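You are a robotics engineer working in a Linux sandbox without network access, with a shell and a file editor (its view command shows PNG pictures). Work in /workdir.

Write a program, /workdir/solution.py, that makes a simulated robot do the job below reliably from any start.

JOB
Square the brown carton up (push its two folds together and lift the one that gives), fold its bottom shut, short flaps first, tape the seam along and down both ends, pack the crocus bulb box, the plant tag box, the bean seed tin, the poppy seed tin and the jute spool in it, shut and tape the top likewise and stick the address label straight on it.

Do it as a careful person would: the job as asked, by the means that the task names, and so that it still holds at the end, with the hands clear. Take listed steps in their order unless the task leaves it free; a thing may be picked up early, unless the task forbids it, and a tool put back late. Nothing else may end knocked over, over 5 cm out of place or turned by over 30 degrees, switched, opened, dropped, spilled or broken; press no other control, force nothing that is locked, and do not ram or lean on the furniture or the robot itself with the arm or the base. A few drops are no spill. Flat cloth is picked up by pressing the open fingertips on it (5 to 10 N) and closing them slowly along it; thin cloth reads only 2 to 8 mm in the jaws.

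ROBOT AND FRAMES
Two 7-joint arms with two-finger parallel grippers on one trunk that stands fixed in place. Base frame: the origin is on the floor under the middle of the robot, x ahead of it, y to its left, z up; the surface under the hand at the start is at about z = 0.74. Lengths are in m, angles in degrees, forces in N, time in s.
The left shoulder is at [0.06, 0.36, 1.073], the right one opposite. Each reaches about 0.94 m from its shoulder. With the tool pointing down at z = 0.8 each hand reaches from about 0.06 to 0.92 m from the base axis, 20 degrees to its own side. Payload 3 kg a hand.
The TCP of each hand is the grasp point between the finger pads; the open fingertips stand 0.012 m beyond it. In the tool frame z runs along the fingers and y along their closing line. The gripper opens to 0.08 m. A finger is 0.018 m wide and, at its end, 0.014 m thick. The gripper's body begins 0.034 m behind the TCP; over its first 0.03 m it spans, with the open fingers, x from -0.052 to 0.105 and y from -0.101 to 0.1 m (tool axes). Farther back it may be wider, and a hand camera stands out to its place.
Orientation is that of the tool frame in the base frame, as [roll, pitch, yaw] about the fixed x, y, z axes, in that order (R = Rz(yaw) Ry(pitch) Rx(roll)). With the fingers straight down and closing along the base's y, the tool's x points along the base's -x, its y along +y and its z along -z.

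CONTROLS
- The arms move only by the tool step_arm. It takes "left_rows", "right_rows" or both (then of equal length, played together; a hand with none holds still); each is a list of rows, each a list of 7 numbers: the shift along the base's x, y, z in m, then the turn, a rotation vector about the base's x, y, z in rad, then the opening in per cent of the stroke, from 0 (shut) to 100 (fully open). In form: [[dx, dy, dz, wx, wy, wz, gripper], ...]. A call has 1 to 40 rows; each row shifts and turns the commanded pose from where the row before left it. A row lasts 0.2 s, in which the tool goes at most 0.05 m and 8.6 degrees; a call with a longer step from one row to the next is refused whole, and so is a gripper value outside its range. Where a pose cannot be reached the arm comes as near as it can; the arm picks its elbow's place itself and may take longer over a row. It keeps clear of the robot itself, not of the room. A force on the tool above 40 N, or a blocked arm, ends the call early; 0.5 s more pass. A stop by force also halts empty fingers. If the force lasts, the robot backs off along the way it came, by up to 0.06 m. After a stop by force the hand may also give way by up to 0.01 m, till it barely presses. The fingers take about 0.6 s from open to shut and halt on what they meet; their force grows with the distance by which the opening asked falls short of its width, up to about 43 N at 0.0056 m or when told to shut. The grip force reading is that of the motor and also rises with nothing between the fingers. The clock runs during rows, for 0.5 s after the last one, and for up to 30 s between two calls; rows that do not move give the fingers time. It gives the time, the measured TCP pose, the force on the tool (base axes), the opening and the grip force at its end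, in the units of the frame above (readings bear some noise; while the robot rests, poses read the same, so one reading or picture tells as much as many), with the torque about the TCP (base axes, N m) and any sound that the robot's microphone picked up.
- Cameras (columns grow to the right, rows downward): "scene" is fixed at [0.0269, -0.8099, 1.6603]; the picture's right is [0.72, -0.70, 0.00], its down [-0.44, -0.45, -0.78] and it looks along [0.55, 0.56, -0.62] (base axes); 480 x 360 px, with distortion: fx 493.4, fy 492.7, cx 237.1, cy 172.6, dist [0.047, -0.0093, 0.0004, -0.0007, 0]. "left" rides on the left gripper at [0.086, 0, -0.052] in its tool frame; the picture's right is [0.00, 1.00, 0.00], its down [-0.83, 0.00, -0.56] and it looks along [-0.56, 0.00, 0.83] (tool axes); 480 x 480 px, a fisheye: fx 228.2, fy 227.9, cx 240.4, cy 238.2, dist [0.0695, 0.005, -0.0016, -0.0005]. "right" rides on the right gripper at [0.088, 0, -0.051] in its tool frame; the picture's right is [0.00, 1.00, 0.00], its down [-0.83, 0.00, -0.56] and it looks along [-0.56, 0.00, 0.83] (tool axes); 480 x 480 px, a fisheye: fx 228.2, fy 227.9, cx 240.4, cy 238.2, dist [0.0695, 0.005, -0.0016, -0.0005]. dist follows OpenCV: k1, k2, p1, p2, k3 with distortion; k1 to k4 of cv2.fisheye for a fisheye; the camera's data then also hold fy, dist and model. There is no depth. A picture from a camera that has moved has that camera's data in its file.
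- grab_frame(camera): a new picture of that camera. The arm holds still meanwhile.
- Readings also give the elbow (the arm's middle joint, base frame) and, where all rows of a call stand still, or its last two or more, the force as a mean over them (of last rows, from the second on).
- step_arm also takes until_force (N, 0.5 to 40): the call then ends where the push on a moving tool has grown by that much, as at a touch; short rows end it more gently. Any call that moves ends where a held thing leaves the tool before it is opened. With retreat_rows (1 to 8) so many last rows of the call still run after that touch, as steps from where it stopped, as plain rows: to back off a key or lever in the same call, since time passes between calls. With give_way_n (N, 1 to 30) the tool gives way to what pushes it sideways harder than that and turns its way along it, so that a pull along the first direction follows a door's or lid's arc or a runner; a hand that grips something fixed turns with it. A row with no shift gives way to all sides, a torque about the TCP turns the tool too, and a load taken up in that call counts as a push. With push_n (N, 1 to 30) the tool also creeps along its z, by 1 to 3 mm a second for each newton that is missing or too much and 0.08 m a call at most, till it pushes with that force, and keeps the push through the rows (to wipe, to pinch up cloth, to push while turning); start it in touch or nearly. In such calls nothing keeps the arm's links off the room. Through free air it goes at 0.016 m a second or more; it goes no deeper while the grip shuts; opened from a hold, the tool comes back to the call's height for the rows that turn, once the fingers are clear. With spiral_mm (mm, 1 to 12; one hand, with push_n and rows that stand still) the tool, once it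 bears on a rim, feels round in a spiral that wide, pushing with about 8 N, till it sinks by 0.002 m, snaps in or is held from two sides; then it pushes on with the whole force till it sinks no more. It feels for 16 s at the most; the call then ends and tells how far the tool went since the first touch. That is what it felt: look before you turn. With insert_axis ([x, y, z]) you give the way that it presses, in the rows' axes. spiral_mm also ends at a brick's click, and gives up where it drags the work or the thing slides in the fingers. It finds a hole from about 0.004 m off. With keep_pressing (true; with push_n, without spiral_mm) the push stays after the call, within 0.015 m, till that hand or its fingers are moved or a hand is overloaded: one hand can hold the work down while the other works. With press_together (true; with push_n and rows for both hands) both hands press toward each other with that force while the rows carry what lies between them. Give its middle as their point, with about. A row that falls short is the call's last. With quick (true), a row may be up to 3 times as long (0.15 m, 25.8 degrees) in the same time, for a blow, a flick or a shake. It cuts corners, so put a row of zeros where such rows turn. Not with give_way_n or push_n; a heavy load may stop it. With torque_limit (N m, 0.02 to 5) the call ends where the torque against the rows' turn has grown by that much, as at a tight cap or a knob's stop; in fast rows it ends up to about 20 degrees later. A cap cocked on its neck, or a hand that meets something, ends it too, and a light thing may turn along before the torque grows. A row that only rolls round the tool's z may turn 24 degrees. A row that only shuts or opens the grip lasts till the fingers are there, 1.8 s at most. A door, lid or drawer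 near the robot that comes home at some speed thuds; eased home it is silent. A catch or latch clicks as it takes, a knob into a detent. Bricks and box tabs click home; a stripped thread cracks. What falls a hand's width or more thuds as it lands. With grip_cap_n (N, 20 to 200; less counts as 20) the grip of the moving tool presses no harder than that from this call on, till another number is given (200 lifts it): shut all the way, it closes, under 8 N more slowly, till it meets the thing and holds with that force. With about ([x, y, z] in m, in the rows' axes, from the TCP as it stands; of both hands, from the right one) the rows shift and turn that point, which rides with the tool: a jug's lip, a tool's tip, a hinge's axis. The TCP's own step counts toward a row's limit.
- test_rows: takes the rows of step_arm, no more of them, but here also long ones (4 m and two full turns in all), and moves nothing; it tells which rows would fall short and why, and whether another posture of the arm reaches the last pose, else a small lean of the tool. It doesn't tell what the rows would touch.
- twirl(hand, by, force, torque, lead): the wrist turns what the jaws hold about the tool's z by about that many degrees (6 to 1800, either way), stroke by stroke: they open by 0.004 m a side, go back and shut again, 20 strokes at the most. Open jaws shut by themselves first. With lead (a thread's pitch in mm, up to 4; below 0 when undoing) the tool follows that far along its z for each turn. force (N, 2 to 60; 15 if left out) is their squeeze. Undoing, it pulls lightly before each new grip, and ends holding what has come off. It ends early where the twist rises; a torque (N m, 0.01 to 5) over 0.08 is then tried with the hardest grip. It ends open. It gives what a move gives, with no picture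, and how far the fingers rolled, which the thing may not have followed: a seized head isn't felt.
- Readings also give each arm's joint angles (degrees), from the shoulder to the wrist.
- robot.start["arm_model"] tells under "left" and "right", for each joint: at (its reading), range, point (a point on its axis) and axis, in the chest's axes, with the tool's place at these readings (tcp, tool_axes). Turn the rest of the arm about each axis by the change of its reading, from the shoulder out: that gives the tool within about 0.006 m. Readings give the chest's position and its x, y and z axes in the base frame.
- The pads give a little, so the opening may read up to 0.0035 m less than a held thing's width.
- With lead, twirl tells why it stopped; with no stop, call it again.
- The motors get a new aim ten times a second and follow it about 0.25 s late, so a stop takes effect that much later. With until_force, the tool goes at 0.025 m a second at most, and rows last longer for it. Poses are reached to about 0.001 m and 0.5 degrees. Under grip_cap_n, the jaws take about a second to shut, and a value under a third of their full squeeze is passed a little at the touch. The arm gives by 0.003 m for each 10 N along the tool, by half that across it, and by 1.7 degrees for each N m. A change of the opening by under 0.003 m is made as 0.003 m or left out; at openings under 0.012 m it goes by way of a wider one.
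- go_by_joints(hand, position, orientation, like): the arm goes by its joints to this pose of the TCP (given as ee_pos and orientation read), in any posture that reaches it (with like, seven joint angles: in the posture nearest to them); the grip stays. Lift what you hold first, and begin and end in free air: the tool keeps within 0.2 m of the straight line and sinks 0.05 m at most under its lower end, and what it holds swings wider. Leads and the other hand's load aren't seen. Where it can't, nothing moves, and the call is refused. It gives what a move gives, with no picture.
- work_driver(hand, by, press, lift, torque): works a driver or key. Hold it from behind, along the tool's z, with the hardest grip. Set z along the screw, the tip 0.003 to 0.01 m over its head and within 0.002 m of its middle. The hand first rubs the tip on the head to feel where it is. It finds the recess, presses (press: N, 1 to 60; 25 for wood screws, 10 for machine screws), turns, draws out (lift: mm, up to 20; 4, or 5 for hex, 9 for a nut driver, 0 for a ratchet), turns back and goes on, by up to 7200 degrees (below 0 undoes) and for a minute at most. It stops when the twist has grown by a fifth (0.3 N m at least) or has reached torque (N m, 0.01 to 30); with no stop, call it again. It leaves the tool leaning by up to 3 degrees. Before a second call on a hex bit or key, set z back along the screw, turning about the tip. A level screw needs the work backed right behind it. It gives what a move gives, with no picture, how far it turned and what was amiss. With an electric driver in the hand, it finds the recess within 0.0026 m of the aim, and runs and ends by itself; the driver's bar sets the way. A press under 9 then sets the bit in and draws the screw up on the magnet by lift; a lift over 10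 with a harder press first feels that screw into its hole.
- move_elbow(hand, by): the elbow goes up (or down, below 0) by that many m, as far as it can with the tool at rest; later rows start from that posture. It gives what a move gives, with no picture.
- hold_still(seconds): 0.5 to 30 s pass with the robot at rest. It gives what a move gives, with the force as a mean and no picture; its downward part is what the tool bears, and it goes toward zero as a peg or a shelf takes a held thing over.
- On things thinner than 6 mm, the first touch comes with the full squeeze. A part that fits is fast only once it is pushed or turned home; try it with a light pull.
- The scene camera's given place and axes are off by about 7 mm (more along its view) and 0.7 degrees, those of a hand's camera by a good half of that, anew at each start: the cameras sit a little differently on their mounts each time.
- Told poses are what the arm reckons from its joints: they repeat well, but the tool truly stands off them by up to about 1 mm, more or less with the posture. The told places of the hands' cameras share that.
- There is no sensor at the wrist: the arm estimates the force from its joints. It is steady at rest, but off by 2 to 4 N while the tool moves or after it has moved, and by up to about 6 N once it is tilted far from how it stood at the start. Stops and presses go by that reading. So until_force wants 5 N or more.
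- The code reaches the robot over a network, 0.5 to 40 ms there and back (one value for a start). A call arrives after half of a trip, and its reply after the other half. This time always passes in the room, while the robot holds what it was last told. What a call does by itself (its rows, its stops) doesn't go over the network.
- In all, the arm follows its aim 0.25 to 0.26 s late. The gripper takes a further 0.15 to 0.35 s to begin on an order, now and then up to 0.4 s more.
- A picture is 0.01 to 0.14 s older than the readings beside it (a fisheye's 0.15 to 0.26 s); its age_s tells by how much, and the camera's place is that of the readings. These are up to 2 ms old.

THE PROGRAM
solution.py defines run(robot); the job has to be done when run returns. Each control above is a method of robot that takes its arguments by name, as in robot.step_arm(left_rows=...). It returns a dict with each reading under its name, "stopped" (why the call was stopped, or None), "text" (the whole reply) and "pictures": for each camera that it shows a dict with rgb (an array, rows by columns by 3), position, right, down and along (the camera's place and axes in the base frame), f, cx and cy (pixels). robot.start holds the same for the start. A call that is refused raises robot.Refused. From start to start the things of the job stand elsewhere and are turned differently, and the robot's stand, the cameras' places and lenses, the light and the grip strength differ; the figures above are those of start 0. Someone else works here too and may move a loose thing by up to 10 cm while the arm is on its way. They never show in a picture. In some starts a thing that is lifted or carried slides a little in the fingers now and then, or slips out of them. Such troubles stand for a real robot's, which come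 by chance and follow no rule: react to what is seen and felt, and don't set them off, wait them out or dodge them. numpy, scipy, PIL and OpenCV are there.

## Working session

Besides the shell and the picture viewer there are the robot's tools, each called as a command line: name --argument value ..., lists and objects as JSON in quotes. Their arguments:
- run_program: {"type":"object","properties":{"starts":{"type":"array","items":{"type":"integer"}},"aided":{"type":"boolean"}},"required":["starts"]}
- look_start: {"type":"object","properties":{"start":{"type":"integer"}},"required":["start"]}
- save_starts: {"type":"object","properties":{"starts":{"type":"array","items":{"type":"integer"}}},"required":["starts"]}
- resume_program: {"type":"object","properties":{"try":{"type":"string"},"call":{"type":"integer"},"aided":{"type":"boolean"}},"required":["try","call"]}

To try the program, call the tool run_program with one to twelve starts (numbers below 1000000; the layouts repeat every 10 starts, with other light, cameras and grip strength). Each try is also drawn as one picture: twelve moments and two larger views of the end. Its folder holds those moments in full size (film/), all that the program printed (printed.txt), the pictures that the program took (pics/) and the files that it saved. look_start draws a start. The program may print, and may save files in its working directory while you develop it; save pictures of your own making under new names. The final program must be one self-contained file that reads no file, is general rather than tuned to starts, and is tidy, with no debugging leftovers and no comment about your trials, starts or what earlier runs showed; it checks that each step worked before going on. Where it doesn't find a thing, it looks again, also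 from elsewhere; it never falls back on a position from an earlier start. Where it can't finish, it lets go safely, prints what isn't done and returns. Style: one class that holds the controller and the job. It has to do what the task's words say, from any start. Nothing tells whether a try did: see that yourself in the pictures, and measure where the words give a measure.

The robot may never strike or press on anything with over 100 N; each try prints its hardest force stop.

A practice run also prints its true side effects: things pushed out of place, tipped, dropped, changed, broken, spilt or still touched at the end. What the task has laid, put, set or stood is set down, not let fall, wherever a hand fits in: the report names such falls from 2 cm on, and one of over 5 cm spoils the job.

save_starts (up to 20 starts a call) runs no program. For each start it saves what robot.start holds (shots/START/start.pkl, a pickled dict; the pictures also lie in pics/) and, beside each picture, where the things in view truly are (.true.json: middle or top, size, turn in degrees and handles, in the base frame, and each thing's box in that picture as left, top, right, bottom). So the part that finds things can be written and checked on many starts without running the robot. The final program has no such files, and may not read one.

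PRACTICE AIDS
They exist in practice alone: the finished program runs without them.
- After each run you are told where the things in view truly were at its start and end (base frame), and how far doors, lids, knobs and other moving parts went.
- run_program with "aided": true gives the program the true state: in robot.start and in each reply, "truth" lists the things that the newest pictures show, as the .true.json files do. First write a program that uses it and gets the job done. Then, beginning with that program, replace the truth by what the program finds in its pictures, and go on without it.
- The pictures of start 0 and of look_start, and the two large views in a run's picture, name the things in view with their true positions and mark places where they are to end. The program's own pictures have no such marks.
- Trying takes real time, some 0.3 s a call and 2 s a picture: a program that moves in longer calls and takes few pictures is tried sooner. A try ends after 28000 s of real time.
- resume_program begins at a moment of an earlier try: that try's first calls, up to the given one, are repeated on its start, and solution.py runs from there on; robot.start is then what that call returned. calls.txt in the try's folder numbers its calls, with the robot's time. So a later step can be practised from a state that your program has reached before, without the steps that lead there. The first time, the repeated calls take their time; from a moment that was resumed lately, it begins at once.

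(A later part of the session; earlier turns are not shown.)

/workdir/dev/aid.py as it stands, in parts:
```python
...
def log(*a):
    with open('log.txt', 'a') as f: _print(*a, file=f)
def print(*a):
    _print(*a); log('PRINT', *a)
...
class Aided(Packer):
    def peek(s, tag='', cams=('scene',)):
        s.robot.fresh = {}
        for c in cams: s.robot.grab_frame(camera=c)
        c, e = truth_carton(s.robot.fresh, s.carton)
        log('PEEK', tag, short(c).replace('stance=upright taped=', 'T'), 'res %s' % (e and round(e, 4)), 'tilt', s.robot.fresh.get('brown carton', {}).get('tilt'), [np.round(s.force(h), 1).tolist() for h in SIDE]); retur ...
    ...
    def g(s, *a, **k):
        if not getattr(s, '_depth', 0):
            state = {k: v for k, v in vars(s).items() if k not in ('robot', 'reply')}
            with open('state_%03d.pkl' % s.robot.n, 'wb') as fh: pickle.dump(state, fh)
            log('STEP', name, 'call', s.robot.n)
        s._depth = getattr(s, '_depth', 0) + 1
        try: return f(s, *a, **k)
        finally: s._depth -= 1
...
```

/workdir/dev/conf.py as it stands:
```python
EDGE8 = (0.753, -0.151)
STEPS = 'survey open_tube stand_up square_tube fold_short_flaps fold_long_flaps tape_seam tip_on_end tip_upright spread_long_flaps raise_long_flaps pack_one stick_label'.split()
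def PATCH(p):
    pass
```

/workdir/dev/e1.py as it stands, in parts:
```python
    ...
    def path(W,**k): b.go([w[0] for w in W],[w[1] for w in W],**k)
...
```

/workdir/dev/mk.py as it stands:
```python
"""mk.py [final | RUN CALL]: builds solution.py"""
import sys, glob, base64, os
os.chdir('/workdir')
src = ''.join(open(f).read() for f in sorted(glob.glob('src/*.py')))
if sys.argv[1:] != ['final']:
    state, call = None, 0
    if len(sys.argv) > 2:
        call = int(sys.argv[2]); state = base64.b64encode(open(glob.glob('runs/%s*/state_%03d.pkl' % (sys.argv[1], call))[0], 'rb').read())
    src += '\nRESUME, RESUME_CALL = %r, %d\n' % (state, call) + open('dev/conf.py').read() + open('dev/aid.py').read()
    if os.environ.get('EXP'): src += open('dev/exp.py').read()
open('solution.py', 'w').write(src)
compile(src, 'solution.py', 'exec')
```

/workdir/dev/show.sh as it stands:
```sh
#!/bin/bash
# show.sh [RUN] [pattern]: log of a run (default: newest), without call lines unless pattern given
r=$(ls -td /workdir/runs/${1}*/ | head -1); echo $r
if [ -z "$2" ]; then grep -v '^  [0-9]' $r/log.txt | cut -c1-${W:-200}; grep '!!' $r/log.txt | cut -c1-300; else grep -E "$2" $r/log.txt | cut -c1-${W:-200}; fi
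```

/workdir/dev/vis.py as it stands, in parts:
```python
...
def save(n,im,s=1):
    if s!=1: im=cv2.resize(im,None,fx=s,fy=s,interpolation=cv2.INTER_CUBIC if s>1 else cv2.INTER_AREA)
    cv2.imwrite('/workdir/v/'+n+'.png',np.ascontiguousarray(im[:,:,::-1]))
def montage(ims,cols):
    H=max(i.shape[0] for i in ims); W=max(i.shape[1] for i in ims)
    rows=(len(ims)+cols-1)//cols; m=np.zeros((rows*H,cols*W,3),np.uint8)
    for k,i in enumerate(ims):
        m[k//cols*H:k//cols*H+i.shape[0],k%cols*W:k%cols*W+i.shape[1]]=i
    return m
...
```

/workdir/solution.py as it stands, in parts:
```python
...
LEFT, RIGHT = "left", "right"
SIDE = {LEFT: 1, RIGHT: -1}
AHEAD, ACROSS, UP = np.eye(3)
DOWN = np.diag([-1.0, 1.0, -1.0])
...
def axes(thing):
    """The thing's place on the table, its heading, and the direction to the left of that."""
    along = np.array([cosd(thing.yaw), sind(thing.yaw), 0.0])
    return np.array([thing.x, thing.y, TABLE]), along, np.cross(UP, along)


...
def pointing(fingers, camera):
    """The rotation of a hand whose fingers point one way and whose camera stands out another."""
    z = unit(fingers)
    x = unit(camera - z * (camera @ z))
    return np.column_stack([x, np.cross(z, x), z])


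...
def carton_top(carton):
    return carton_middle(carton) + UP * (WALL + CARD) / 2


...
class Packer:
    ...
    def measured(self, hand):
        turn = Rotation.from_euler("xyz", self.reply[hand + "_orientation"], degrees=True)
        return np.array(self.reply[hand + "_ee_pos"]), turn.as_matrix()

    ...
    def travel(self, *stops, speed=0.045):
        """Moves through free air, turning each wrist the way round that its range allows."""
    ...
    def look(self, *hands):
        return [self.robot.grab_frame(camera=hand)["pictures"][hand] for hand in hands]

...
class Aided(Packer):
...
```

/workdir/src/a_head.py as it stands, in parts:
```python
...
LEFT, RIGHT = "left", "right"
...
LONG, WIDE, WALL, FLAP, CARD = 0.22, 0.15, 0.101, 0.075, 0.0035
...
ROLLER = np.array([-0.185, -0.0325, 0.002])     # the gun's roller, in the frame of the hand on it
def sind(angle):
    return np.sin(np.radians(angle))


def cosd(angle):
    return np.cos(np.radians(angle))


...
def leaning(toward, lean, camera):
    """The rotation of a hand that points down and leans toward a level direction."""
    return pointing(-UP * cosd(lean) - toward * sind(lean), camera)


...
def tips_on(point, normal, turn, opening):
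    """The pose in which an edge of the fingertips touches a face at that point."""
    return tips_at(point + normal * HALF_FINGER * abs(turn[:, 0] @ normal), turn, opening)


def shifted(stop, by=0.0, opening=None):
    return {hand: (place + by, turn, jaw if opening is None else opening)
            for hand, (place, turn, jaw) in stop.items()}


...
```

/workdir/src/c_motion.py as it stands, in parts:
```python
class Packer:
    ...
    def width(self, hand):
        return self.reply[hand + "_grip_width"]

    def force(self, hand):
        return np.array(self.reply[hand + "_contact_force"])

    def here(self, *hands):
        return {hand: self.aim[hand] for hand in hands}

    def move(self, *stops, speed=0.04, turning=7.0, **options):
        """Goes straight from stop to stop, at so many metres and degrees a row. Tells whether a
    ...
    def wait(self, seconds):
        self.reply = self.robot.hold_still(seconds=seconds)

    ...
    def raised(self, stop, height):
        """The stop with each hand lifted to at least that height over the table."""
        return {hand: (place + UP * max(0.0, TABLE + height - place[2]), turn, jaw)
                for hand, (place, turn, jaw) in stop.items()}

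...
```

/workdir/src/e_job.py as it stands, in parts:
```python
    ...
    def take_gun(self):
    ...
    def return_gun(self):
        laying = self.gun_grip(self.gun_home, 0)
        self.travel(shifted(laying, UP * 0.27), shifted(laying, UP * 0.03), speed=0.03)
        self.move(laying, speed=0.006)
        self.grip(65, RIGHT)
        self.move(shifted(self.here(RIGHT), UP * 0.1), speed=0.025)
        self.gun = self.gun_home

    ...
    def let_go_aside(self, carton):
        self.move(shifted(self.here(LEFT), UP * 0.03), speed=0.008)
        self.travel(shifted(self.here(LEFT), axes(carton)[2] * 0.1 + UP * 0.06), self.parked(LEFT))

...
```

```bash
cd /workdir; dev/show.sh 059 '^  (9[0-9]|1[01][0-9]) '; awk '/^def run/,0' runs/030_start6/solution.py; grep -v '^  S' runs/030_start6/log.txt | cut -c1-170; grep -n -A6 'def gunpose' dev/*.py
```

```text
/workdir/runs/059_start6/
  91 take_gun:633 t223 r [688,-627,971] F[0,1,2] w80.0 j[-6,30,-20,93,12,59,-22] 
  94 take_gun:636 t224 r [688,-628,841] F[0,1,1] w52.0 j[-9,41,-16,95,15,46,-24] 
  95 take_gun:637 t226 r [688,-627,772] F[-1,2,2] w52.0 j[-10,49,-14,93,17,40,-25] 
  96 take_gun:638 t228 r [688,-627,772] F[-1,2,1] w22.1 j[-10,49,-14,93,17,40,-25] 
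  97 take_gun:641 t229 r [688,-627,811] F[-2,2,-5] w22.1 j[-10,44,-15,94,16,44,-24] 
  98 tape_seam:678 t237 r [826,-199,1149] F[0,2,-5] w22.1 j[-1,36,0,80,97,77,68] 
  99 tape_seam:680 t239 r [836,-202,1043] F[1,2,-3] w22.1 j[-1,46,-1,78,99,78,65] 
  100 tape_seam:681 t241 r [816,-196,1044] F[5,2,-3] w22.1 j[-1,41,0,85,99,78,62] !! ['heard: rip']
  101 tape_seam:682 t248 r [715,-167,1113] F[1,4,-4] w22.1 j[0,19,2,110,101,76,30] !! ['heard: rip, rip']
  102 tape_seam:685 t251 r [644,-145,1113] F[1,2,-1] w22.1 j[1,8,3,124,104,75,26] !! ['heard: rip']
  103 tape_seam:686 t252 l [551,-118,969] F[-1,0,0] w38.0 j[40,23,5,109,-21,32,44] 
  104 tape_seam:687 t254 l [593,26,989] F[-1,0,2] w38.0 j[27,12,5,123,-13,26,26] 
  105 hold_aside:656 t258 l [656,-76,960] F[-1,0,2] w55.9 j[0,44,37,88,26,49,-96] 
  106 hold_aside:657 t260 l [657,-77,934] F[-1,0,10] w55.9 j[0,47,37,88,26,47,-98] 
  107 tape_seam:689 t266 r [412,-78,1070] F[-1,3,2] w21.9 j[12,-21,10,163,122,71,-17] !! ['heard: rip, rip, rip, rip']
  108 tape_seam:690 t269 r [374,-67,1027] F[-3,4,1] w22.1 j[13,-18,13,168,129,74,-40] 
  109 tape_seam:692 t271 r [375,-68,996] F[1,3,-3] w22.1 j[12,-11,12,167,128,77,-45] 
  110 tape_seam:693 t272 r [375,-68,964] F[0,3,-6] w22.1 j[11,-3,12,166,128,80,-51] 
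  111 tape_seam:694 t276 r [431,-84,1018] F[-1,3,-5] w22.1 j[9,-8,9,160,121,75,-15] 
  112 tape_seam:697 t278 r [406,-76,1021] F[1,2,-3] w22.1 j[11,-12,10,164,124,75,-13] 
  113 tape_seam:698 t280 r [460,-91,1162] F[0,3,-4] w22.1 j[10,-25,6,153,113,66,27] 
  114 let_go_aside:660 t281 l [656,-77,961] F[-1,0,0] w55.9 j[0,44,38,88,26,49,-96] 
  115 let_go_aside:661 t286 l [639,219,1063] F[0,0,-1] w80.0 j[1,8,13,109,-2,62,15] 
  116 return_gun:645 t292 r [688,-626,900] F[1,2,0] w0.0 j[-14,35,-10,95,8,51,-19] !! ['heard: snap, thud', 'stopped in row 28 (right hand): the held thing left the tool; the commanded pose is now the
def run(robot):
    b=X(robot); Z=0.74
    M,u,n,th=b.tube(L); O=A(M[0],M[1],0.9205)
    def G(s,z,phi): return gunpose(O+s*u+z*up,phi,u)
    def F():
        o=b.last; c=b.pose(R_)[0]+b.pose(R_)[1]@RO-O; print('     roller s,n,z',np.round(A(c@u,c@n,c[2])*1000,1),'tq',o['right_torque'],'FL',o['left_contact_force'])
    b.cmd[R_]=G(0.06,0.008,70)
    b.go(right=G(0.04,0.008,72),v=0.008); F()
    b.rel(L,up*0.04,v=0.01); b.sync(L); b.state(L)
    def side(dz):
        R=frame(-up*cosd(45)-n*sind(45),x=n); return (O+0.06*n+up*(dz+0.0064)-R@A(0,0,0.012),R,70)
    b.rel(L,n*0.15+up*0.02); b.go(left=side(0.03)); b.state(L); b.go(left=side(-0.008),v=0.008)
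    b.go(right=G(-0.04,0.008,60),v=0.01); F(); b.state(L)
    b.go(right=G(-0.1135,0.008,40),v=0.01); F(); b.state(L)
    b.go(right=[G(-0.1135-0.008*sind(a),0.008*cosd(a),40-a/6) for a in (30,60,90)],v=0.005); F()
    b.go(right=G(-0.1215,-0.03,25),v=0.005); F()
    b.go(right=G(-0.1215,-0.065,25),v=0.005); F(); b.state()
    b.go(right=G(-0.1215,-0.065,50),v=0.005); F(); b.state()
    for phi in (60,70):
        d=-0.012*cosd(phi)+0.024*sind(phi)
        b.go(right=G(-0.1095-d,-0.065,phi),v=0.005,w=3); F(); b.state()
  tube M [ 0.6573 -0.1692  0.866 ] yaw -16.0 th 89.9 sg 1.0 fresh
   !! ['heard: rip']
r t 220.1 [ 0.668  -0.1746  1.1155] e [-2.   0.3  1. ] 0.4 F [1.8, 2.1, 1.3] w 0.0221 [-46, 18, 51, 119, 93, 66, 28]
     roller s,n,z [39.  -0.9  9.1] tq [-0.16, 0.12, -0.16] FL [-1.9, 0.7, 12.3]
l t 221.4 [ 0.5709 -0.143   0.9665] e [-0.2  2.1 -6.5] 0.2 F [-1.1, -0.1, -0.3] w 0.0439 [19, 32, 30, 99, -39, 41, 55]
l t 222.8 [ 0.6124 -0.0002  0.9864] e [ 0.2 -1.4 -0.1] 0.3 F [-0.1, -0.1, 1.2] w 0.0439 [1, 20, 34, 114, -31, 32, 40]
l t 226.1 [ 0.6769 -0.1045  0.9663] e [ 0.7 -1.1  0.9] 0.2 F [-0.7, 0.0, 1.3] w 0.0559 [-15, 72, 72, 78, -26, 52, -68]
l t 227.7 [ 0.6764 -0.105   0.9335] e [ 0.2 -1.6  6.1] 0.1 F [-0.5, -1.3, 14.0] w 0.0557 [-14, 74, 70, 79, -26, 49, -69]
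   !! ['heard: rip, rip, rip']
r t 230.6 [ 0.5538 -0.1424  1.1058] e [-2.6 -0.   0.8] 0.4 F [0.8, 3.0, 2.0] w 0.0219 [-48, -7, 52, 141, 108, 80, 12]
     roller s,n,z [-41.6  -1.2   9.2] tq [-0.21, -0.27, -0.39] FL [-0.8, -0.2, 13.7]
   !! ['heard: rip, rip']
r t 234.0 [ 0.43   -0.106   1.0722] e [-1.5  0.5 -0.1] 0.6 F [1.0, 2.6, -5.1] w 0.0221 [-37, -31, 51, 163, 124, 91, -6]
     roller s,n,z [-116.6   -0.3    6.6] tq [0.02, 0.35, -0.23] FL [-1.1, -0.5, 13.2]
r t 237.5 [ 0.3894 -0.0945  1.0281] e [-2.6  0.7 -0. ] 0.3 F [0.2, 2.4, -5.0] w 0.0221 [-36, -32, 58, 170, 132, 93, -27]
     roller s,n,z [-124.4   -1.    -0.3] tq [-0.04, 0.37, -0.36] FL [-1.5, 0.6, 14.2]
   !! ['heard: rip']
r t 239.3 [ 0.3901 -0.0944  0.9991] e [-1.9  0.8  1. ] 0.5 F [-1.3, 2.4, -4.3] w 0.0221 [-42, -23, 62, 168, 130, 92, -35]
     roller s,n,z [-124.3   -0.7  -30.1] tq [-0.13, 0.44, -0.34] FL [-1.3, 1.3, 14.5]
r t 241.2 [ 0.3899 -0.0942  0.9639] e [-2.1  1.   0.8] 0.4 F [-1.0, 3.2, -3.8] w 0.0221 [-53, -8, 71, 166, 124, 86, -47]
     roller s,n,z [-124.3   -0.6  -65.1] tq [-0.23, 0.35, -0.42] FL [-0.9, 0.6, 14.2]
   !! ['heard: snap']
r t 245.2 [ 0.4475 -0.111   1.0179] e [-2.1  0.7 -0.2] 0.1 F [-1.6, 4.2, -4.4] w 0.0221 [-51, -15, 63, 159, 120, 88, -10]
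     roller s,n,z [-124.     0.1  -65.4] tq [-0.09, 0.73, -0.43] FL [-0.6, 0.6, 14.3]
r t 247.1 [ 0.4705 -0.1168  1.0338] e [-4.9  2.3  1.8] 0.9 F [-14.0, 5.2, 6.7] w 0.0221 [-52, -13, 61, 156, 117, 87, 3]
     roller s,n,z [-132.1    1.9  -64. ] tq [-0.04, 1.14, -0.43] FL [4.9, -1.9, 12.3]
r t 248.9 [ 0.4969 -0.123   1.0451] e [-5.4  3.8  4.6] 1.1 F [-16.5, 6.0, 17.0] w 0.023 [-53, -8, 61, 151, 113, 84, 14]
     roller s,n,z [-136.8    3.9  -60.8] tq [-0.04, 1.2, -0.38] FL [5.7, -1.2, 11.5]
dev/lib.py:15:def gunpose(c,phi,u):
dev/lib.py-16-    n=np.cross(up,u); R=frame(n,x=-u*cosd(phi)+up*sind(phi)); return (np.asarray(c)-R@RO,R)
dev/lib.py-17-def _sync(s,*hs):
dev/lib.py-18-    for h in hs: s.cmd[h]=s.pose(h)
dev/lib.py-19-X.sync=_sync
dev/lib.py-20-def quarter(b,O,u,n,s0,h0,s1,h1,g):
dev/lib.py-21-    def hand(s,P,roll,off):
```

View /workdir/runs/059_start6/film.png

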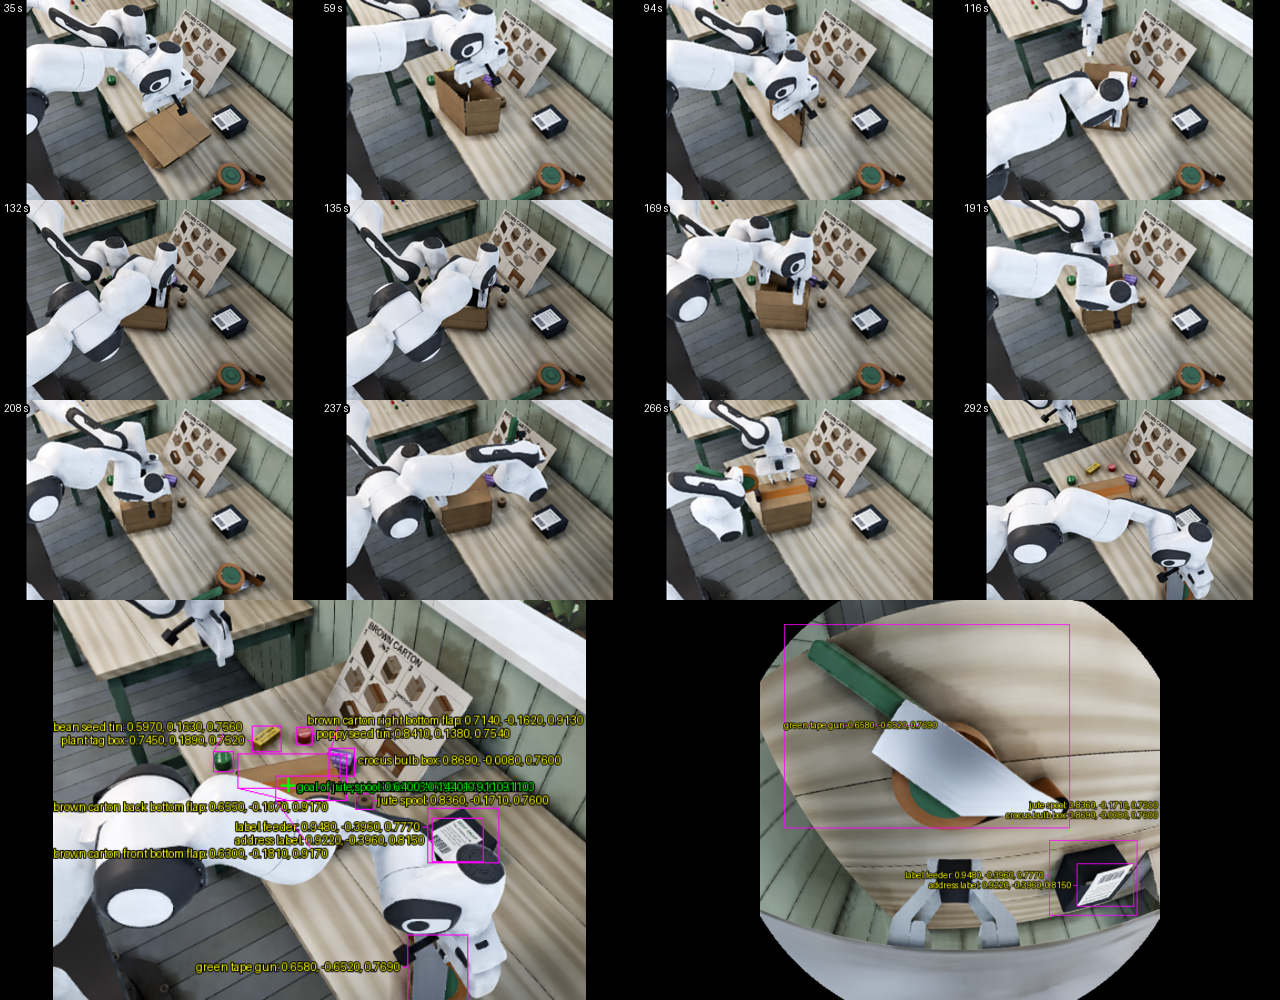

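```bash
cd /workdir; cut -c1-200 runs/028_start6/log.txt | head -20; awk '/^def run/,0' runs/031_start6/solution.py | head -20;  cut -c1-170 runs/031_start6/log.txt | head -20; tail -12 runs/059_start6/calls.txt | cut -c1-200
cat > dev/exp.py <<'E'

def work(s):
    c=s.carton; foot,along,left=axes(c); top=carton_top(c)
    s.travel({RIGHT:(np.array([0.62,-0.5,1.05]),DOWN,100)})
    s.travel({RIGHT:(top-along*0.19-left*0.02+UP*0.06,pointing(-UP,-along),100)}); s.look(RIGHT); s.robot.grab_frame(camera='scene')
    s.travel({RIGHT:(top+UP*0.14,pointing(-UP,-along),100)}); s.look(RIGHT)
    s.travel({RIGHT:(top+along*0.15+UP*0.08,pointing(-UP+along*0.1,along),100)}); s.look(RIGHT)
Aided.work=work
def PATCH(p): p.aim={h:(*p.measured(h),100) for h in SIDE}
E
cp runs/059_start6/state_087.pkl runs/059_start6/state_116.pkl; EXP=1 python3 dev/mk.py 059 116
```

```text
  S: bb=90 bt=2 bw=90 fb=89 ft=1 rb=90 [('brown ', [0.639, -0.225, 0.866], -18.0, 90)]
  tube M [ 0.6632 -0.1521  0.866 ] yaw -18.0 th 89.6 sg 1.0 fresh
r t 204.3 [ 0.8516 -0.2155  1.1525] e [ 0.2 -0.1  0.5] 0.5 F [0.7, 1.6, 0.1] w 0.0 [-28, 46, 41, 73, 71, 60, 73]
     roller s,n,z [149.   -1.   50.9] tq [-0.25, -0.13, -0.28] FL [-3.5, -0.8, 17.8]
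r t 206.1 [ 0.8621 -0.2176  1.0474] e [0.6 1.  0.4] 0.1 F [1.2, 2.7, 0.1] w 0.0 [-26, 56, 38, 71, 71, 61, 70]
     roller s,n,z [145.2   1.3 -49.6] tq [-0.12, -0.1, -0.15] FL [-3.1, 0.5, 18.0]
  S: bb=90 bt=2 bw=90 fb=89 rb=90 rt=0 rw=89 []
r t 207.8 [ 0.8397 -0.2105  1.047 ] e [ 0.5  0.9 -0. ] 0.1 F [0.3, 2.7, 0.6] w 0.0 [-28, 52, 40, 79, 74, 59, 67]
     roller s,n,z [121.7   1.2 -50. ] tq [-0.08, -0.11, -0.34] FL [-2.4, -0.1, 17.1]
  S: bb=90 bt=2 bw=90 fb=89 rb=90 rt=0 rw=89 []
r t 209.2 [ 0.8397 -0.2109  1.067 ] e [ 0.5  0.5 -0. ] 0.1 F [-0.2, 3.2, -1.7] w 0.0 [-28, 50, 40, 79, 74, 59, 68]
     roller s,n,z [121.6   0.5 -29.9] tq [0.02, -0.15, -0.57] FL [-2.6, -0.1, 17.5]
  S: bb=90 bt=2 bw=90 fb=89 rb=90 rt=0 rw=89 []
r t 211.0 [ 0.8394 -0.2103  1.0973] e [0.2 1.1 0.3] 0.1 F [0.8, 3.7, -0.2] w 0.0 [-29, 48, 41, 79, 74, 60, 71]
     roller s,n,z [121.4   1.1   0.3] tq [-0.23, 0.08, -0.48] FL [-2.6, -0.1, 17.6]
  S: bb=90 bt=2 bw=90 fb=89 rb=90 rt=0 rw=89 []
r t 216.1 [ 0.7401 -0.1788  1.1139] e [0.7 0.2 0.4] 0.5 F [1.3, 3.3, 0.6] w 0.0 [-42, 32, 52, 105, 85, 57, 31]
     roller s,n,z [112.8  -0.3   8.2] tq [-0.11, 0.01, -0.21] FL [-2.0, -0.4, 17.0]
  S: bb=90 bt=2 bw=90 fb=89 lb=90 lw=89 rb=90 []
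r t 218.1 [ 0.6889 -0.1617  1.1138] e [0.4 0.8 0.3] 0.5 F [1.1, 3.3, -0.2] w 0.0 [-47, 23, 56, 116, 92, 59, 26]
def run(robot):
    b=X(robot); Z=0.74
    M,u,n,th=b.tube(L); O=A(M[0],M[1],0.9205)
    def G(s,z,phi): return gunpose(O+s*u+z*up,phi,u)
    b.go(right=G(-0.15,-0.065,55),v=0.008); b.go(right=G(-0.15,0.06,70),v=0.02)
    b.rel(L,up*0.04,v=0.01); b.sync(L); b.rel(L,n*0.15+up*0.05); b.go(left=(A(0.55,0.1,1.05),DOWN),quiet=True)
    Q=Rz(-8); Rg=Q@DOWN; p=A(0.636,-0.619,0.769)+Q@A(0.052,0,0.002)
    b.move(R_,p+up*0.3,Rg,v=0.03); b.move(R_,p+up*0.02,Rg,v=0.03); b.move(R_,p,Rg,v=0.005); b.move(R_,p,Rg,70); b.move(R_,p+up*0.3,Rg)
    b.state(R_)
    b.look(L,O-0.24*u+0.0*up,O-0.11*u-0.05*up,up=(0,0,-1))
    b.go(left=(A(0.55,0.1,1.05),DOWN),quiet=True)
    b.move(R_,O+0.1*u-0.2*n+0.15*up,Rz(60)@DOWN)
    R=frame(-up*cosd(10)+n*sind(10),x=u-0.3*n); b.move(R_,O+0.12*u+0.05*up,R); b.state(R_)
  S: bb=90 bt=1 bw=90 fb=90 lb=90 lt=0 lw=89 rb=90 [('brown ', [0.637, -0.243, 0.866], -16.0, 90), ('green ', [0.487, -0.12, 0.996], -15.0, 90)]
  tube M [ 0.6583 -0.1692  0.866 ] yaw -16.0 th 89.9 sg 1.0 fresh
r t 246.2 [ 0.4371 -0.108   1.0257] e [-0.  -0.1  0. ] 0.7 F [0.9, 3.1, -4.8] w 0.0221 [-47, -20, 60, 162, 122, 90, -2]
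r t 248.3 [ 0.4827 -0.1215  1.1664] e [ 0.6 -0.7  0.9] 0.4 F [0.4, 3.2, -4.2] w 0.0221 [-41, -34, 46, 152, 118, 91, 36]
l t 249.6 [ 0.6773 -0.1043  0.9681] e [ 0.2  0.5 -5.5] 0.3 F [-0.1, 0.4, 0.2] w 0.0559 [-15, 72, 72, 78, -27, 52, -67]
l t 251.1 [0.7174 0.0394 1.0177] e [-1.2 -0.5 -0.4] 0.1 F [0.3, 0.8, 1.6] w 0.0559 [-31, 69, 77, 81, -24, 63, -74]
r t 260.1 [ 0.6878 -0.6252  1.0708] e [ 0.3  1.  -0.2] 0.4 F [0.8, -0.2, -3.6] w 0.0221 [-54, 29, 39, 85, -19, 72, -5]
r t 263.4 [ 0.6872 -0.6262  0.7916] e [-0.3  0.   0.6] 0.5 F [-0.6, 1.6, -2.7] w 0.0221 [-48, 50, 28, 93, -31, 45, 3]
r t 264.7 [ 0.6876 -0.626   0.7715] e [0.1 0.2 0.5] 0.5 F [-0.5, 2.4, -2.6] w 0.0221 [-47, 52, 27, 92, -32, 43, 3]
r t 265.8 [ 0.6874 -0.6262  0.7717] e [-0.1  0.   0.7] 0.5 F [-0.7, 2.0, 1.8] w 0.0559 [-47, 52, 27, 92, -32, 43, 3]
r t 267.9 [ 0.687  -0.6264  1.0713] e [-0.5 -0.2  0.3] 0.5 F [0.2, 0.3, 0.1] w 0.0559 [-53, 29, 38, 85, -18, 72, -5]
  S: bb=90 bt=1 bw=90 fb=90 lb=90 lt=0 lw=89 rb=90 rw=89 [('brown ', [0.637, -0.243, 0.866], -16.0, 90), ('green ', [0.732, -0.615, 0.769], -8.0, 0)]
l t 274.1 [ 0.4953 -0.1234  0.8476] e [-0.1 -0.9 -0.1] 0.3 F [-1.8, 0.7, 0.7] w 0.0559 [-9, 88, 58, 121, 157, 105, -63]
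r t 282.7 [ 0.6997 -0.3891  1.0715] e [ 0.4 -0.1  1. ] 0.4 F [-1.2, 1.2, 1.7] w 0.0559 [-50, 26, 56, 97, -23, 70, -49]
r t 285.9 [ 0.774  -0.2024  0.9707] e [ 0.4 -0.1  0.2] 0.8 F [-0.8, 1.6, 0.7] w 0.0559 [-31, 54, 61, 81, -40, 65, -117]
  S: bb=90 bw=90 fb=90 ft=1 lb=90 rb=90 rt=0 rw=89 [('brown ', [0.637, -0.243, 0.866], -16.0, 90)]
108 268.9 s step_arm
109 270.6 s step_arm
110 272.5 s step_arm
111 276.3 s step_arm
112 277.6 s step_arm
113 279.7 s step_arm
114 281.1 s step_arm
115 286.0 s step_arm
116 292.0 s step_arm
117 292.0 s grab_frame
118 292.1 s grab_frame
119 292.1 s grab_frame
```

resume_program --try "059_start6" --call 116 --aided false

```text
start 6: the program ran to its end; ended at 306 s after 8 calls; force stops 0; side effects: none; picture: runs/060_start6/film.png
truly, at the start (base frame, m): brown carton middle [0.626, -0.173, 0.742], turned -84.0 degrees; crocus bulb box middle [0.869, -0.008, 0.76], turned -49.0 degrees; brown carton inside top [0.582, -0.178, 0.818], turned -84.0 degrees; plant tag box middle [0.745, 0.189, 0.752], turned 18.0 degrees; bean seed tin middle [0.597, 0.163, 0.756], turned 68.0 degrees; poppy seed tin middle [0.841, 0.138, 0.754], turned 164.0 degrees; jute spool middle [0.836, -0.171, 0.76], turned 46.0 degrees; address label middle [0.922, -0.396, 0.815], turned -90.0 degrees; brown carton back bottom flap middle [0.554, -0.332, 0.751], turned to 0.0 degrees (shut 90.0, open 0.0); brown carton front bottom flap middle [0.538, -0.183, 0.742], turned to 0.0 degrees (shut 90.0, open 0.0); brown carton left bottom flap middle [0.538, -0.147, 0.748], turned to 0.0 degrees (shut 90.0, open 0.0); brown carton back wall middle [0.642, -0.322, 0.751], turned to 178.0 degrees (shut 90.0, open 0.0); brown carton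 left top flap middle [0.707, -0.129, 0.748], turned to 0.0 degrees (shut 90.0, open 0.0); brown carton left wall middle [0.622, -0.138, 0.748], turned to 2.0 degrees (shut 90.0, open 0.0); brown carton right wall middle [0.646, -0.357, 0.744], turned to 2.0 degrees (shut 90.0, open 0.0); brown carton front top flap middle [0.714, -0.163, 0.742], turned to 0.0 degrees (shut 90.0, open 0.0)
truly, at the end (base frame, m): brown carton middle [0.62, -0.214, 0.866], turned -16.0 degrees; crocus bulb box middle [0.869, -0.008, 0.76], turned -49.0 degrees; brown carton inside top [0.641, -0.14, 0.911], turned -16.0 degrees; plant tag box middle [0.745, 0.189, 0.752], turned 18.0 degrees; bean seed tin middle [0.597, 0.163, 0.756], turned 68.0 degrees; poppy seed tin middle [0.841, 0.138, 0.754], turned 164.0 degrees; jute spool middle [0.836, -0.171, 0.76], turned 46.0 degrees; address label middle [0.922, -0.396, 0.815], turned -90.0 degrees; brown carton right bottom flap middle [0.715, -0.159, 0.913], turned to 90.0 degrees (shut 90.0, open 0.0); brown carton right wall middle [0.752, -0.171, 0.866], turned to 87.7 degrees (shut 90.0, open 0.0); brown carton back bottom flap middle [0.657, -0.104, 0.917], turned to 90.3 degrees (shut 90.0, open 0.0); brown carton front bottom flap middle [0.631, -0.177, 0.917], turned to 90.1 degrees (shut 90.0, open 0.0); brown carton back wall middle [0.667, -0.067, 0.866], turned to 92.3 degrees (shut 90.0, open 0.0); brown carton right top flap middle [0.751, -0.171, 0.782], turned to 0.2 degrees (shut 90.0, open 0.0); brown carton left bottom flap middle [0.572, -0.122, 0.912], turned to 92.0 degrees (shut 90.0, open 0.0); brown carton back top flap middle [0.667, -0.068, 0.778], turned to 1.2 degrees (shut 90.0, open 0.0)
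truly, parts that move: brown carton back bottom flap turns from 90 (shut) to 0 (open) degrees: 0 at the start, -61.7 to 90.3 on the way, 90.3 at the end; brown carton front bottom flap turns from 90 (shut) to 0 (open) degrees: 0 at the start, -61.8 to 90.3 on the way, 90.1 at the end; brown carton left bottom flap turns from 90 (shut) to 0 (open) degrees: 0 at the start, 0 to 151.8 on the way, 92 at the end; brown carton back wall turns from 90 (shut) to 0 (open) degrees: 178 at the start, 46.7 to 178 on the way, 92.3 at the end; brown carton left top flap turns from 90 (shut) to 0 (open) degrees: 0 at the start, 0 to 0 on the way, 0 at the end; brown carton left wall turns from 90 (shut) to 0 (open) degrees: 2 at the start, 2 to 133.3 on the way, 87.7 at the end; brown carton right wall turns from 90 (shut) to 0 (open) degrees: 2 at the start, 2 to 133.3 on the way, 87.7 at the end; brown carton front top flap turns from 90 (shut) to 0 (open) degrees: 0 at the start, 0 to 0.9 on the way, 0.8 at the end
```

```bash
cd /workdir; dev/show.sh; python3 dev/vis.py last 2 1.3 '-4:'
```

```text
/workdir/runs/060_start6/
END 124
/workdir/runs/060_start6 ['151_right', '152_scene', '154_right', '156_right']
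```

View /workdir/v/m.png

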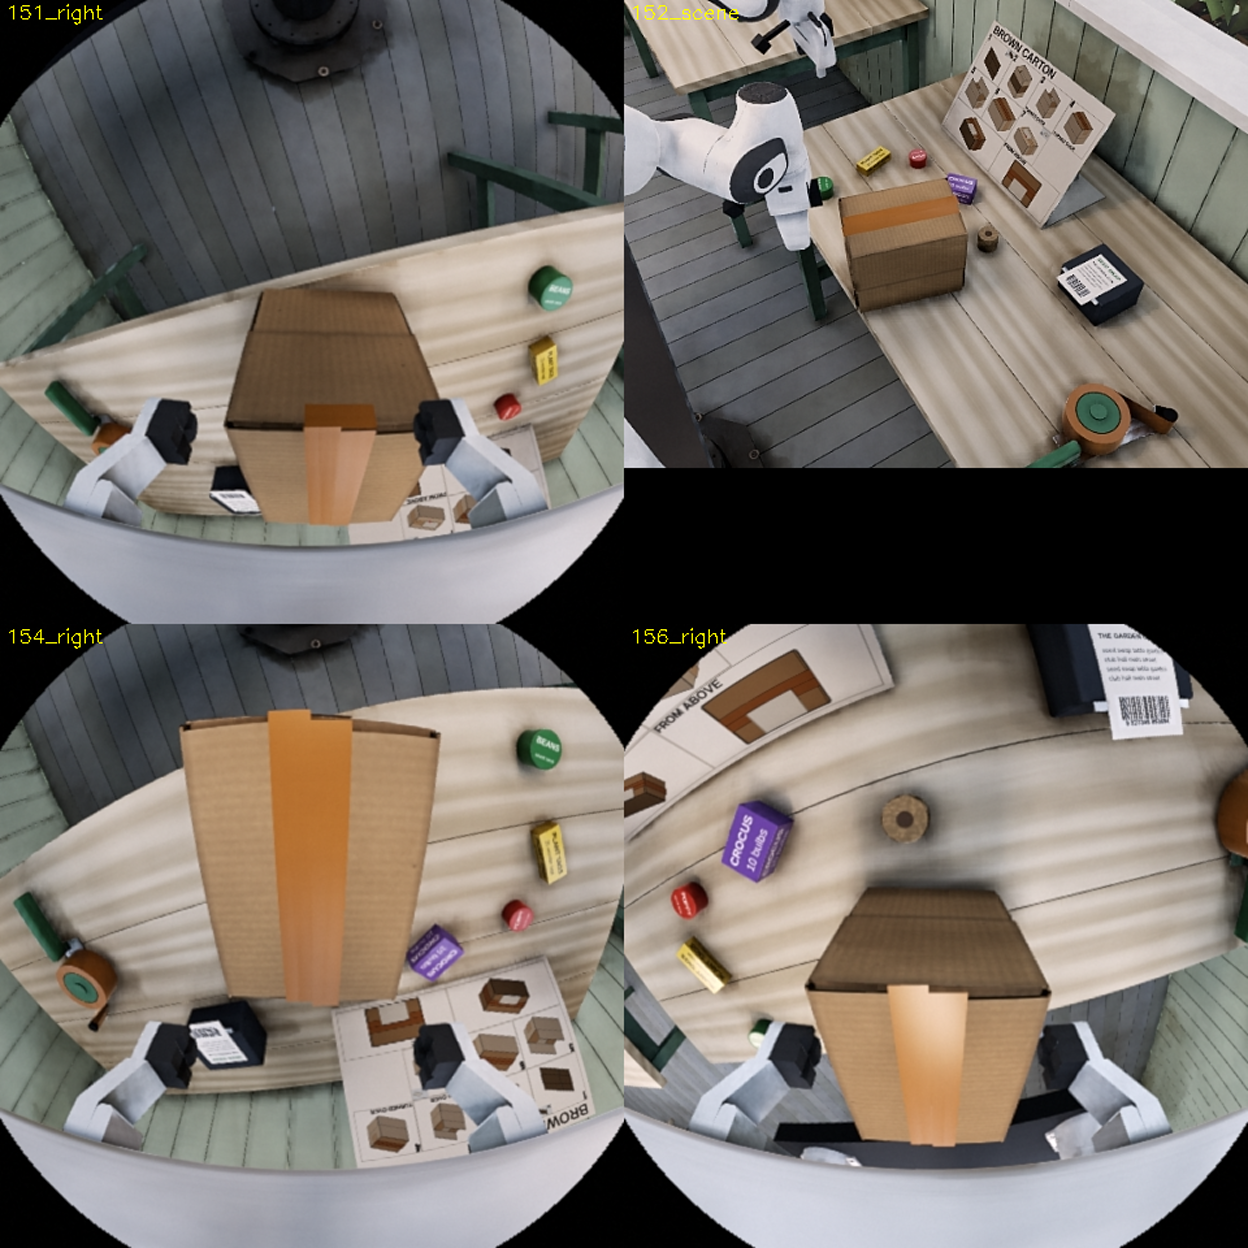

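```bash
cd /workdir
cat > dev/exp.py <<'E'

def work(s):
    self=s; carton=s.carton; foot,along,left=axes(carton); top,end=carton_top(carton),LONG/2+CARD
    def roller(ahead, height, slope, aside=0.0):
        turn = pointing(left, UP * sind(slope) - along * cosd(slope))
        return {RIGHT: (top + along * ahead + left * aside + UP * height - turn @ ROLLER, turn, 0)}
    def F(tag=''):
        p,R=s.measured(RIGHT); c=p+R@ROLLER-top; f=s.force(RIGHT); g=s.force(LEFT); t=np.array(s.reply['right_torque'])
        log(tag,'roller',np.round(np.array([c@along,c@left,c[2]])*1000,1),'F',np.round([f@along,f@left,f[2]],1),'tq %.2f'%(t@left),'w %.1f'%(s.width(RIGHT)*1000),'FL',np.round([g@along,g@left,g[2]],1),[l for l in s.reply['text'].split('\n') if 'heard' in l])
    holding = {LEFT: tips_on(top - along * 0.085 - UP * 0.009, UP, leaning(-along, 20, -along), 48)}
    self.travel(shifted(holding, UP * 0.09)); self.move(holding, speed=0.007)
    self.take_gun(); s.look(RIGHT); log('tq',s.reply['right_torque'],s.force(RIGHT)); s.wait(20); s.look(RIGHT); log('tq',s.reply['right_torque'],s.force(RIGHT))
    self.travel(self.raised(self.here(RIGHT), 0.3), roller(0.12, 0.1, 70, -0.15), roller(end + 0.035, 0.05, 95), speed=0.03)
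    self.move(roller(end + 0.03, -0.06, 100), speed=0.02); s.look(RIGHT); F('free')
    for d in (0.016,0.012,0.008,0.004):
        self.move(roller(end + d, -0.06, 100), speed=0.004); F(d)
    s.peek('far')
    for z in (-0.045,-0.03,-0.015,0):
        self.move(roller(end + 0.004, z, 100), speed=0.005); F(z)
    for a in (30,60,90):
        self.move(roller(end + 0.004 * cosd(a), 0.009 * sind(a), 100 - a / 3), speed=0.005); F(a)
    self.move(roller(0.04, 0.009, 70), speed=0.008); F()
    self.move(shifted(self.here(LEFT), UP * 0.04), speed=0.008)
    self.move(shifted(self.here(LEFT), left * 0.15 + UP * 0.02))
    holding = {LEFT: tips_on(top + left * 0.06 - UP * 0.01, UP, leaning(left, 45, left), 70)}
    self.travel(shifted(holding, left * 0.06 + UP * 0.07), shifted(holding, UP * 0.03)); self.move(holding, speed=0.007); F('aside')
    self.move(roller(0.0, 0.008, 45), speed=0.01); F()
    self.move(roller(-end, 0.006, 25), speed=0.01); F()
    for a in (30,60,90):
        self.move(roller(-end - 0.006 * sind(a), 0.006 * cosd(a), 25), speed=0.005); F(a)
    s.peek('near')
    for z in (-0.015,-0.03,-0.045,-0.065):
        self.move(roller(-end - 0.006, z, 25), speed=0.005); F(z)
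    s.peek('near')
    for phi in (30,35,40,45,50):
        self.move(roller(-end - 0.007, -0.065, phi), speed=0.005, turning=4); F(phi)
    self.move(roller(-end - 0.04, -0.062, 52), speed=0.008); F()
    self.move(roller(-end - 0.04, 0.06, 70), speed=0.02); F()
    self.let_go_aside(carton); self.return_gun()
    s.travel({RIGHT:(np.array([0.62,-0.5,1.05]),DOWN,100)})
    s.travel({RIGHT:(top-along*0.19-left*0.02+UP*0.06,pointing(-UP,-along),100)}); s.look(RIGHT)
    s.travel({RIGHT:(top+UP*0.14,pointing(-UP,-along),100)})
    s.travel({RIGHT:(top+along*0.15+UP*0.08,pointing(-UP+along*0.1,along),100)}); s.look(RIGHT)
Aided.work=work
E
EXP=1 python3 dev/mk.py 059 87
```

```text
(no output)
```

resume_program --try "059_start6" --call 87 --aided true

```text
start 6: the program ran to its end; ended at 340 s after 62 calls; force stops 0; side effects: none; picture: runs/061_start6/film.png
truly, at the start (base frame, m): brown carton middle [0.626, -0.173, 0.742], turned -84.0 degrees; crocus bulb box middle [0.869, -0.008, 0.76], turned -49.0 degrees; brown carton inside top [0.582, -0.178, 0.818], turned -84.0 degrees; plant tag box middle [0.745, 0.189, 0.752], turned 18.0 degrees; bean seed tin middle [0.597, 0.163, 0.756], turned 68.0 degrees; poppy seed tin middle [0.841, 0.138, 0.754], turned 164.0 degrees; jute spool middle [0.836, -0.171, 0.76], turned 46.0 degrees; address label middle [0.922, -0.396, 0.815], turned -90.0 degrees; brown carton back bottom flap middle [0.554, -0.332, 0.751], turned to 0.0 degrees (shut 90.0, open 0.0); brown carton front bottom flap middle [0.538, -0.183, 0.742], turned to 0.0 degrees (shut 90.0, open 0.0); brown carton left bottom flap middle [0.538, -0.147, 0.748], turned to 0.0 degrees (shut 90.0, open 0.0); brown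 carton back wall middle [0.642, -0.322, 0.751], turned to 178.0 degrees (shut 90.0, open 0.0); brown carton left top flap middle [0.707, -0.129, 0.748], turned to 0.0 degrees (shut 90.0, open 0.0); brown carton left wall middle [0.622, -0.138, 0.748], turned to 2.0 degrees (shut 90.0, open 0.0); brown carton right wall middle [0.646, -0.357, 0.744], turned to 2.0 degrees (shut 90.0, open 0.0); brown carton front top flap middle [0.714, -0.163, 0.742], turned to 0.0 degrees (shut 90.0, open 0.0)
truly, at the end (base frame, m): brown carton middle [0.618, -0.212, 0.866], turned -16.0 degrees; crocus bulb box middle [0.869, -0.008, 0.76], turned -49.0 degrees; brown carton inside top [0.639, -0.139, 0.911], turned -16.0 degrees; plant tag box middle [0.745, 0.189, 0.752], turned 18.0 degrees; bean seed tin middle [0.597, 0.163, 0.756], turned 68.0 degrees; poppy seed tin middle [0.841, 0.138, 0.754], turned 164.0 degrees; jute spool middle [0.836, -0.171, 0.76], turned 46.0 degrees; address label middle [0.922, -0.396, 0.815], turned -90.0 degrees; brown carton right bottom flap middle [0.713, -0.159, 0.913], turned to 90.0 degrees (shut 90.0, open 0.0); brown carton right wall middle [0.749, -0.17, 0.866], turned to 87.7 degrees (shut 90.0, open 0.0); brown carton back bottom flap middle [0.655, -0.103, 0.917], turned to 90.3 degrees (shut 90.0, open 0.0); brown carton front bottom flap middle [0.628, -0.176, 0.917], turned to 90.3 degrees (shut 90.0, open 0.0); brown carton back wall middle [0.666, -0.066, 0.866], turned to 92.3 degrees (shut 90.0, open 0.0); brown carton right top flap middle [0.749, -0.171, 0.782], turned to 0.2 degrees (shut 90.0, open 0.0); brown carton left bottom flap middle [0.57, -0.12, 0.912], turned to 92.0 degrees (shut 90.0, open 0.0); brown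 carton back top flap middle [0.666, -0.067, 0.778], turned to 0.7 degrees (shut 90.0, open 0.0)
truly, parts that move: brown carton back bottom flap turns from 90 (shut) to 0 (open) degrees: 0 at the start, -61.7 to 90.3 on the way, 90.3 at the end; brown carton front bottom flap turns from 90 (shut) to 0 (open) degrees: 0 at the start, -61.8 to 90.3 on the way, 90.3 at the end; brown carton left bottom flap turns from 90 (shut) to 0 (open) degrees: 0 at the start, 0 to 151.8 on the way, 92 at the end; brown carton back wall turns from 90 (shut) to 0 (open) degrees: 178 at the start, 46.7 to 178 on the way, 92.3 at the end; brown carton left top flap turns from 90 (shut) to 0 (open) degrees: 0 at the start, 0 to 0 on the way, 0 at the end; brown carton left wall turns from 90 (shut) to 0 (open) degrees: 2 at the start, 2 to 133.3 on the way, 87.7 at the end; brown carton right wall turns from 90 (shut) to 0 (open) degrees: 2 at the start, 2 to 133.3 on the way, 87.7 at the end; brown carton front top flap turns from 90 (shut) to 0 (open) degrees: 0 at the start, 0 to 1.4 on the way, 1 at the end
```

```bash
cd /workdir; dev/show.sh | grep -v '^  [0-9]'; r=$(ls -td runs/*/|head -1); python3 - <<E
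import sys,glob,cv2; sys.path.insert(0,'dev'); from vis import *
fs=sorted(glob.glob('$r/pics/*_right.png'))[-6:]; print(fs)
save('m',montage([cv2.imread(f)[:,:,::-1] for f in fs],3))
E
```

```text
/workdir/runs/061_start6/
   STALE green tape gun
SEE gun x=0.6875 y=-0.6262 yaw=-8.0 was x=0.6875 y=-0.6262 yaw=-8.0
tq [-0.06, 0.13, -0.19] [-1.3  1.6 -2.6]
tq [-0.07, 0.13, -0.19] [-1.3  1.6 -2.1]
free roller [143.4   0.2 -59.5] F [-0.   4.  -4.6] tq -0.17 w 22.1 FL [-2.1  0.8 14.2] []
0.016 roller [130.2  -0.5 -59.7] F [ 0.2  1.8 -4.3] tq 0.01 w 22.1 FL [-2.4  1.1 14.5] []
0.012 roller [125.9  -0.9 -59.8] F [ 0.4  2.5 -3. ] tq -0.03 w 22.1 FL [-2.3  1.1 14.6] []
0.008 roller [124.9  -0.7 -60.4] F [ 3.6  2.6 -4. ] tq -0.50 w 22.1 FL [-2.4  0.8 14.3] []
0.004 roller [124.9  -1.2 -61.2] F [ 4.9  2.8 -3.9] tq -0.93 w 22.1 FL [-3.6  1.1 14.5] []
PEEK far x=0.6375 y=-0.1383 yaw=-17.3 shear=87.7 TFalse right=90.1 far=90.1 left=90.3 near=92.1 res 0.0016 tilt 90 [[-3.1, 2.1, 14.5], [5.5, 1.3, -3.9]]
-0.045 roller [124.1  -1.7 -46.6] F [ 4.1  2.8 -4.5] tq -1.16 w 22.1 FL [-4.7  1.4 15. ] ['heard: rip']
-0.03 roller [124.   -1.5 -31.1] F [ 4.7  4.4 -6.1] tq -1.12 w 22.1 FL [-5.   1.1 15.3] ['heard: rip']
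-0.015 roller [123.8  -1.7 -16.3] F [ 4.2  2.4 -4.5] tq -1.04 w 22.1 FL [-4.3  1.1 14.1] ['heard: rip']
0 roller [122.5  -1.5  -0.2] F [ 4.3  2.  -3.2] tq -0.72 w 22.1 FL [-2.5  0.8 13.9] ['heard: rip']
30 roller [117.9  -0.1   6.4] F [ 3.1  3.7 -1.2] tq -0.37 w 22.1 FL [-2.   0.5 13.3] []
60 roller [115.1  -0.2   9. ] F [ 0.5  2.7 -4.2] tq -0.12 w 22.1 FL [-2.2  0.6 13.6] []
90 roller [112.8   0.2  10.5] F [-0.1  3.4 -3. ] tq -0.02 w 22.1 FL [-2.1  0.4 13.4] []
 roller [38.9  0.8 10.8] F [ 0.5  3.  -1.3] tq -0.08 w 22.1 FL [-2.4  0.3 13.6] ['heard: rip']
aside roller [38.7  0.6 10.8] F [ 0.5  2.8 -1. ] tq -0.03 w 22.1 FL [-1.8  0.1 19.4] []
 roller [ 1.  -0.4 11.2] F [0.7 3.6 0.9] tq -0.50 w 21.9 FL [-1.4 -0.3 19.3] ['heard: rip, rip']
 roller [-113.1   -0.1   11. ] F [-1.4  2.4  1.3] tq -0.49 w 21.9 FL [-1.2 -0.3 19.4] ['heard: rip, rip, rip']
30 roller [-117.6    0.7    8.4] F [-2.9  3.1 -0.3] tq -0.13 w 21.9 FL [-1.2 -0.5 19.3] []
60 roller [-120.6    0.8    4.2] F [-3.3  3.7 -0.2] tq -0.05 w 21.9 FL [-1.1 -0.5 19.4] []
90 roller [-120.8    0.6    4. ] F [-4.7  2.8  2.8] tq -0.38 w 21.9 FL [-1.2 -0.5 19.2] []
PEEK near x=0.6380 y=-0.1383 yaw=-17.2 shear=87.7 TFalse right=90.3 far=90.1 left=90.3 near=92.0 res 0.0012 tilt 90 [[-1.3, -0.1, 19.2], [-3.7, 4.0, 2.8]]
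-0.015 roller [-121.3    0.   -15.2] F [-0.9  3.5 -5.4] tq 0.35 w 22.1 FL [-1.1 -0.8 18.6] ['heard: rip']
-0.03 roller [-121.3    0.2  -30. ] F [-3.4  2.6 -3.3] tq 0.41 w 22.1 FL [-0.8 -0.8 18.4] []
-0.045 roller [-121.2   -0.1  -44.4] F [-4.   3.6 -3.4] tq 0.46 w 22.1 FL [-0.7 -0.8 20.1] []
-0.065 roller [-121.2    0.2  -64.3] F [-3.2  2.4 -3.7] tq 0.46 w 22.1 FL [-0.8 -0.9 19. ] []
PEEK near x=0.6416 y=-0.1391 yaw=-16.0 shear=87.7 TFalse right=90.3 far=90.0 left=90.3 near=92.0 res 0.0012 tilt 90 [[-1.0, -0.6, 19.0], [-2.4, 3.2, -3.7]]
30 roller [-121.2   -0.1  -63. ] F [-3.9  3.3 -3.8] tq 0.39 w 22.1 FL [-1.  -0.7 18.4] []
35 roller [-121.    -0.1  -63.6] F [-1.9  2.  -4.6] tq 0.44 w 22.1 FL [-0.9 -0.5 20. ] []
40 roller [-121.1    0.1  -62.9] F [-3.6  2.6 -4.5] tq 0.54 w 22.1 FL [-1.  -0.5 19.1] []
45 roller [-121.2    0.2  -63.5] F [-0.5  2.1 -5.2] tq 0.40 w 22.1 FL [-0.8 -0.3 19.4] []
50 roller [-122.6   -0.   -64.3] F [-3.1  2.2 -4.6] tq 0.51 w 22.1 FL [-0.8 -0.2 19.4] ['heard: snap']
 roller [-153.6    1.   -60.7] F [-0.7  2.9 -3.6] tq 0.18 w 22.1 FL [-0.7 -0.2 19.1] []
 roller [-152.7    0.5   61.9] F [ 1.1  2.  -4.8] tq 0.16 w 22.1 FL [-0.7 -0.2 19.8] []
END 149
['runs/061_start6//pics/118_right.png', 'runs/061_start6//pics/124_right.png', 'runs/061_start6//pics/127_right.png', 'runs/061_start6//pics/130_right.png', 'runs/061_start6//pics/178_right.png', 'runs/061_start6//pics/182_right.png']
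```

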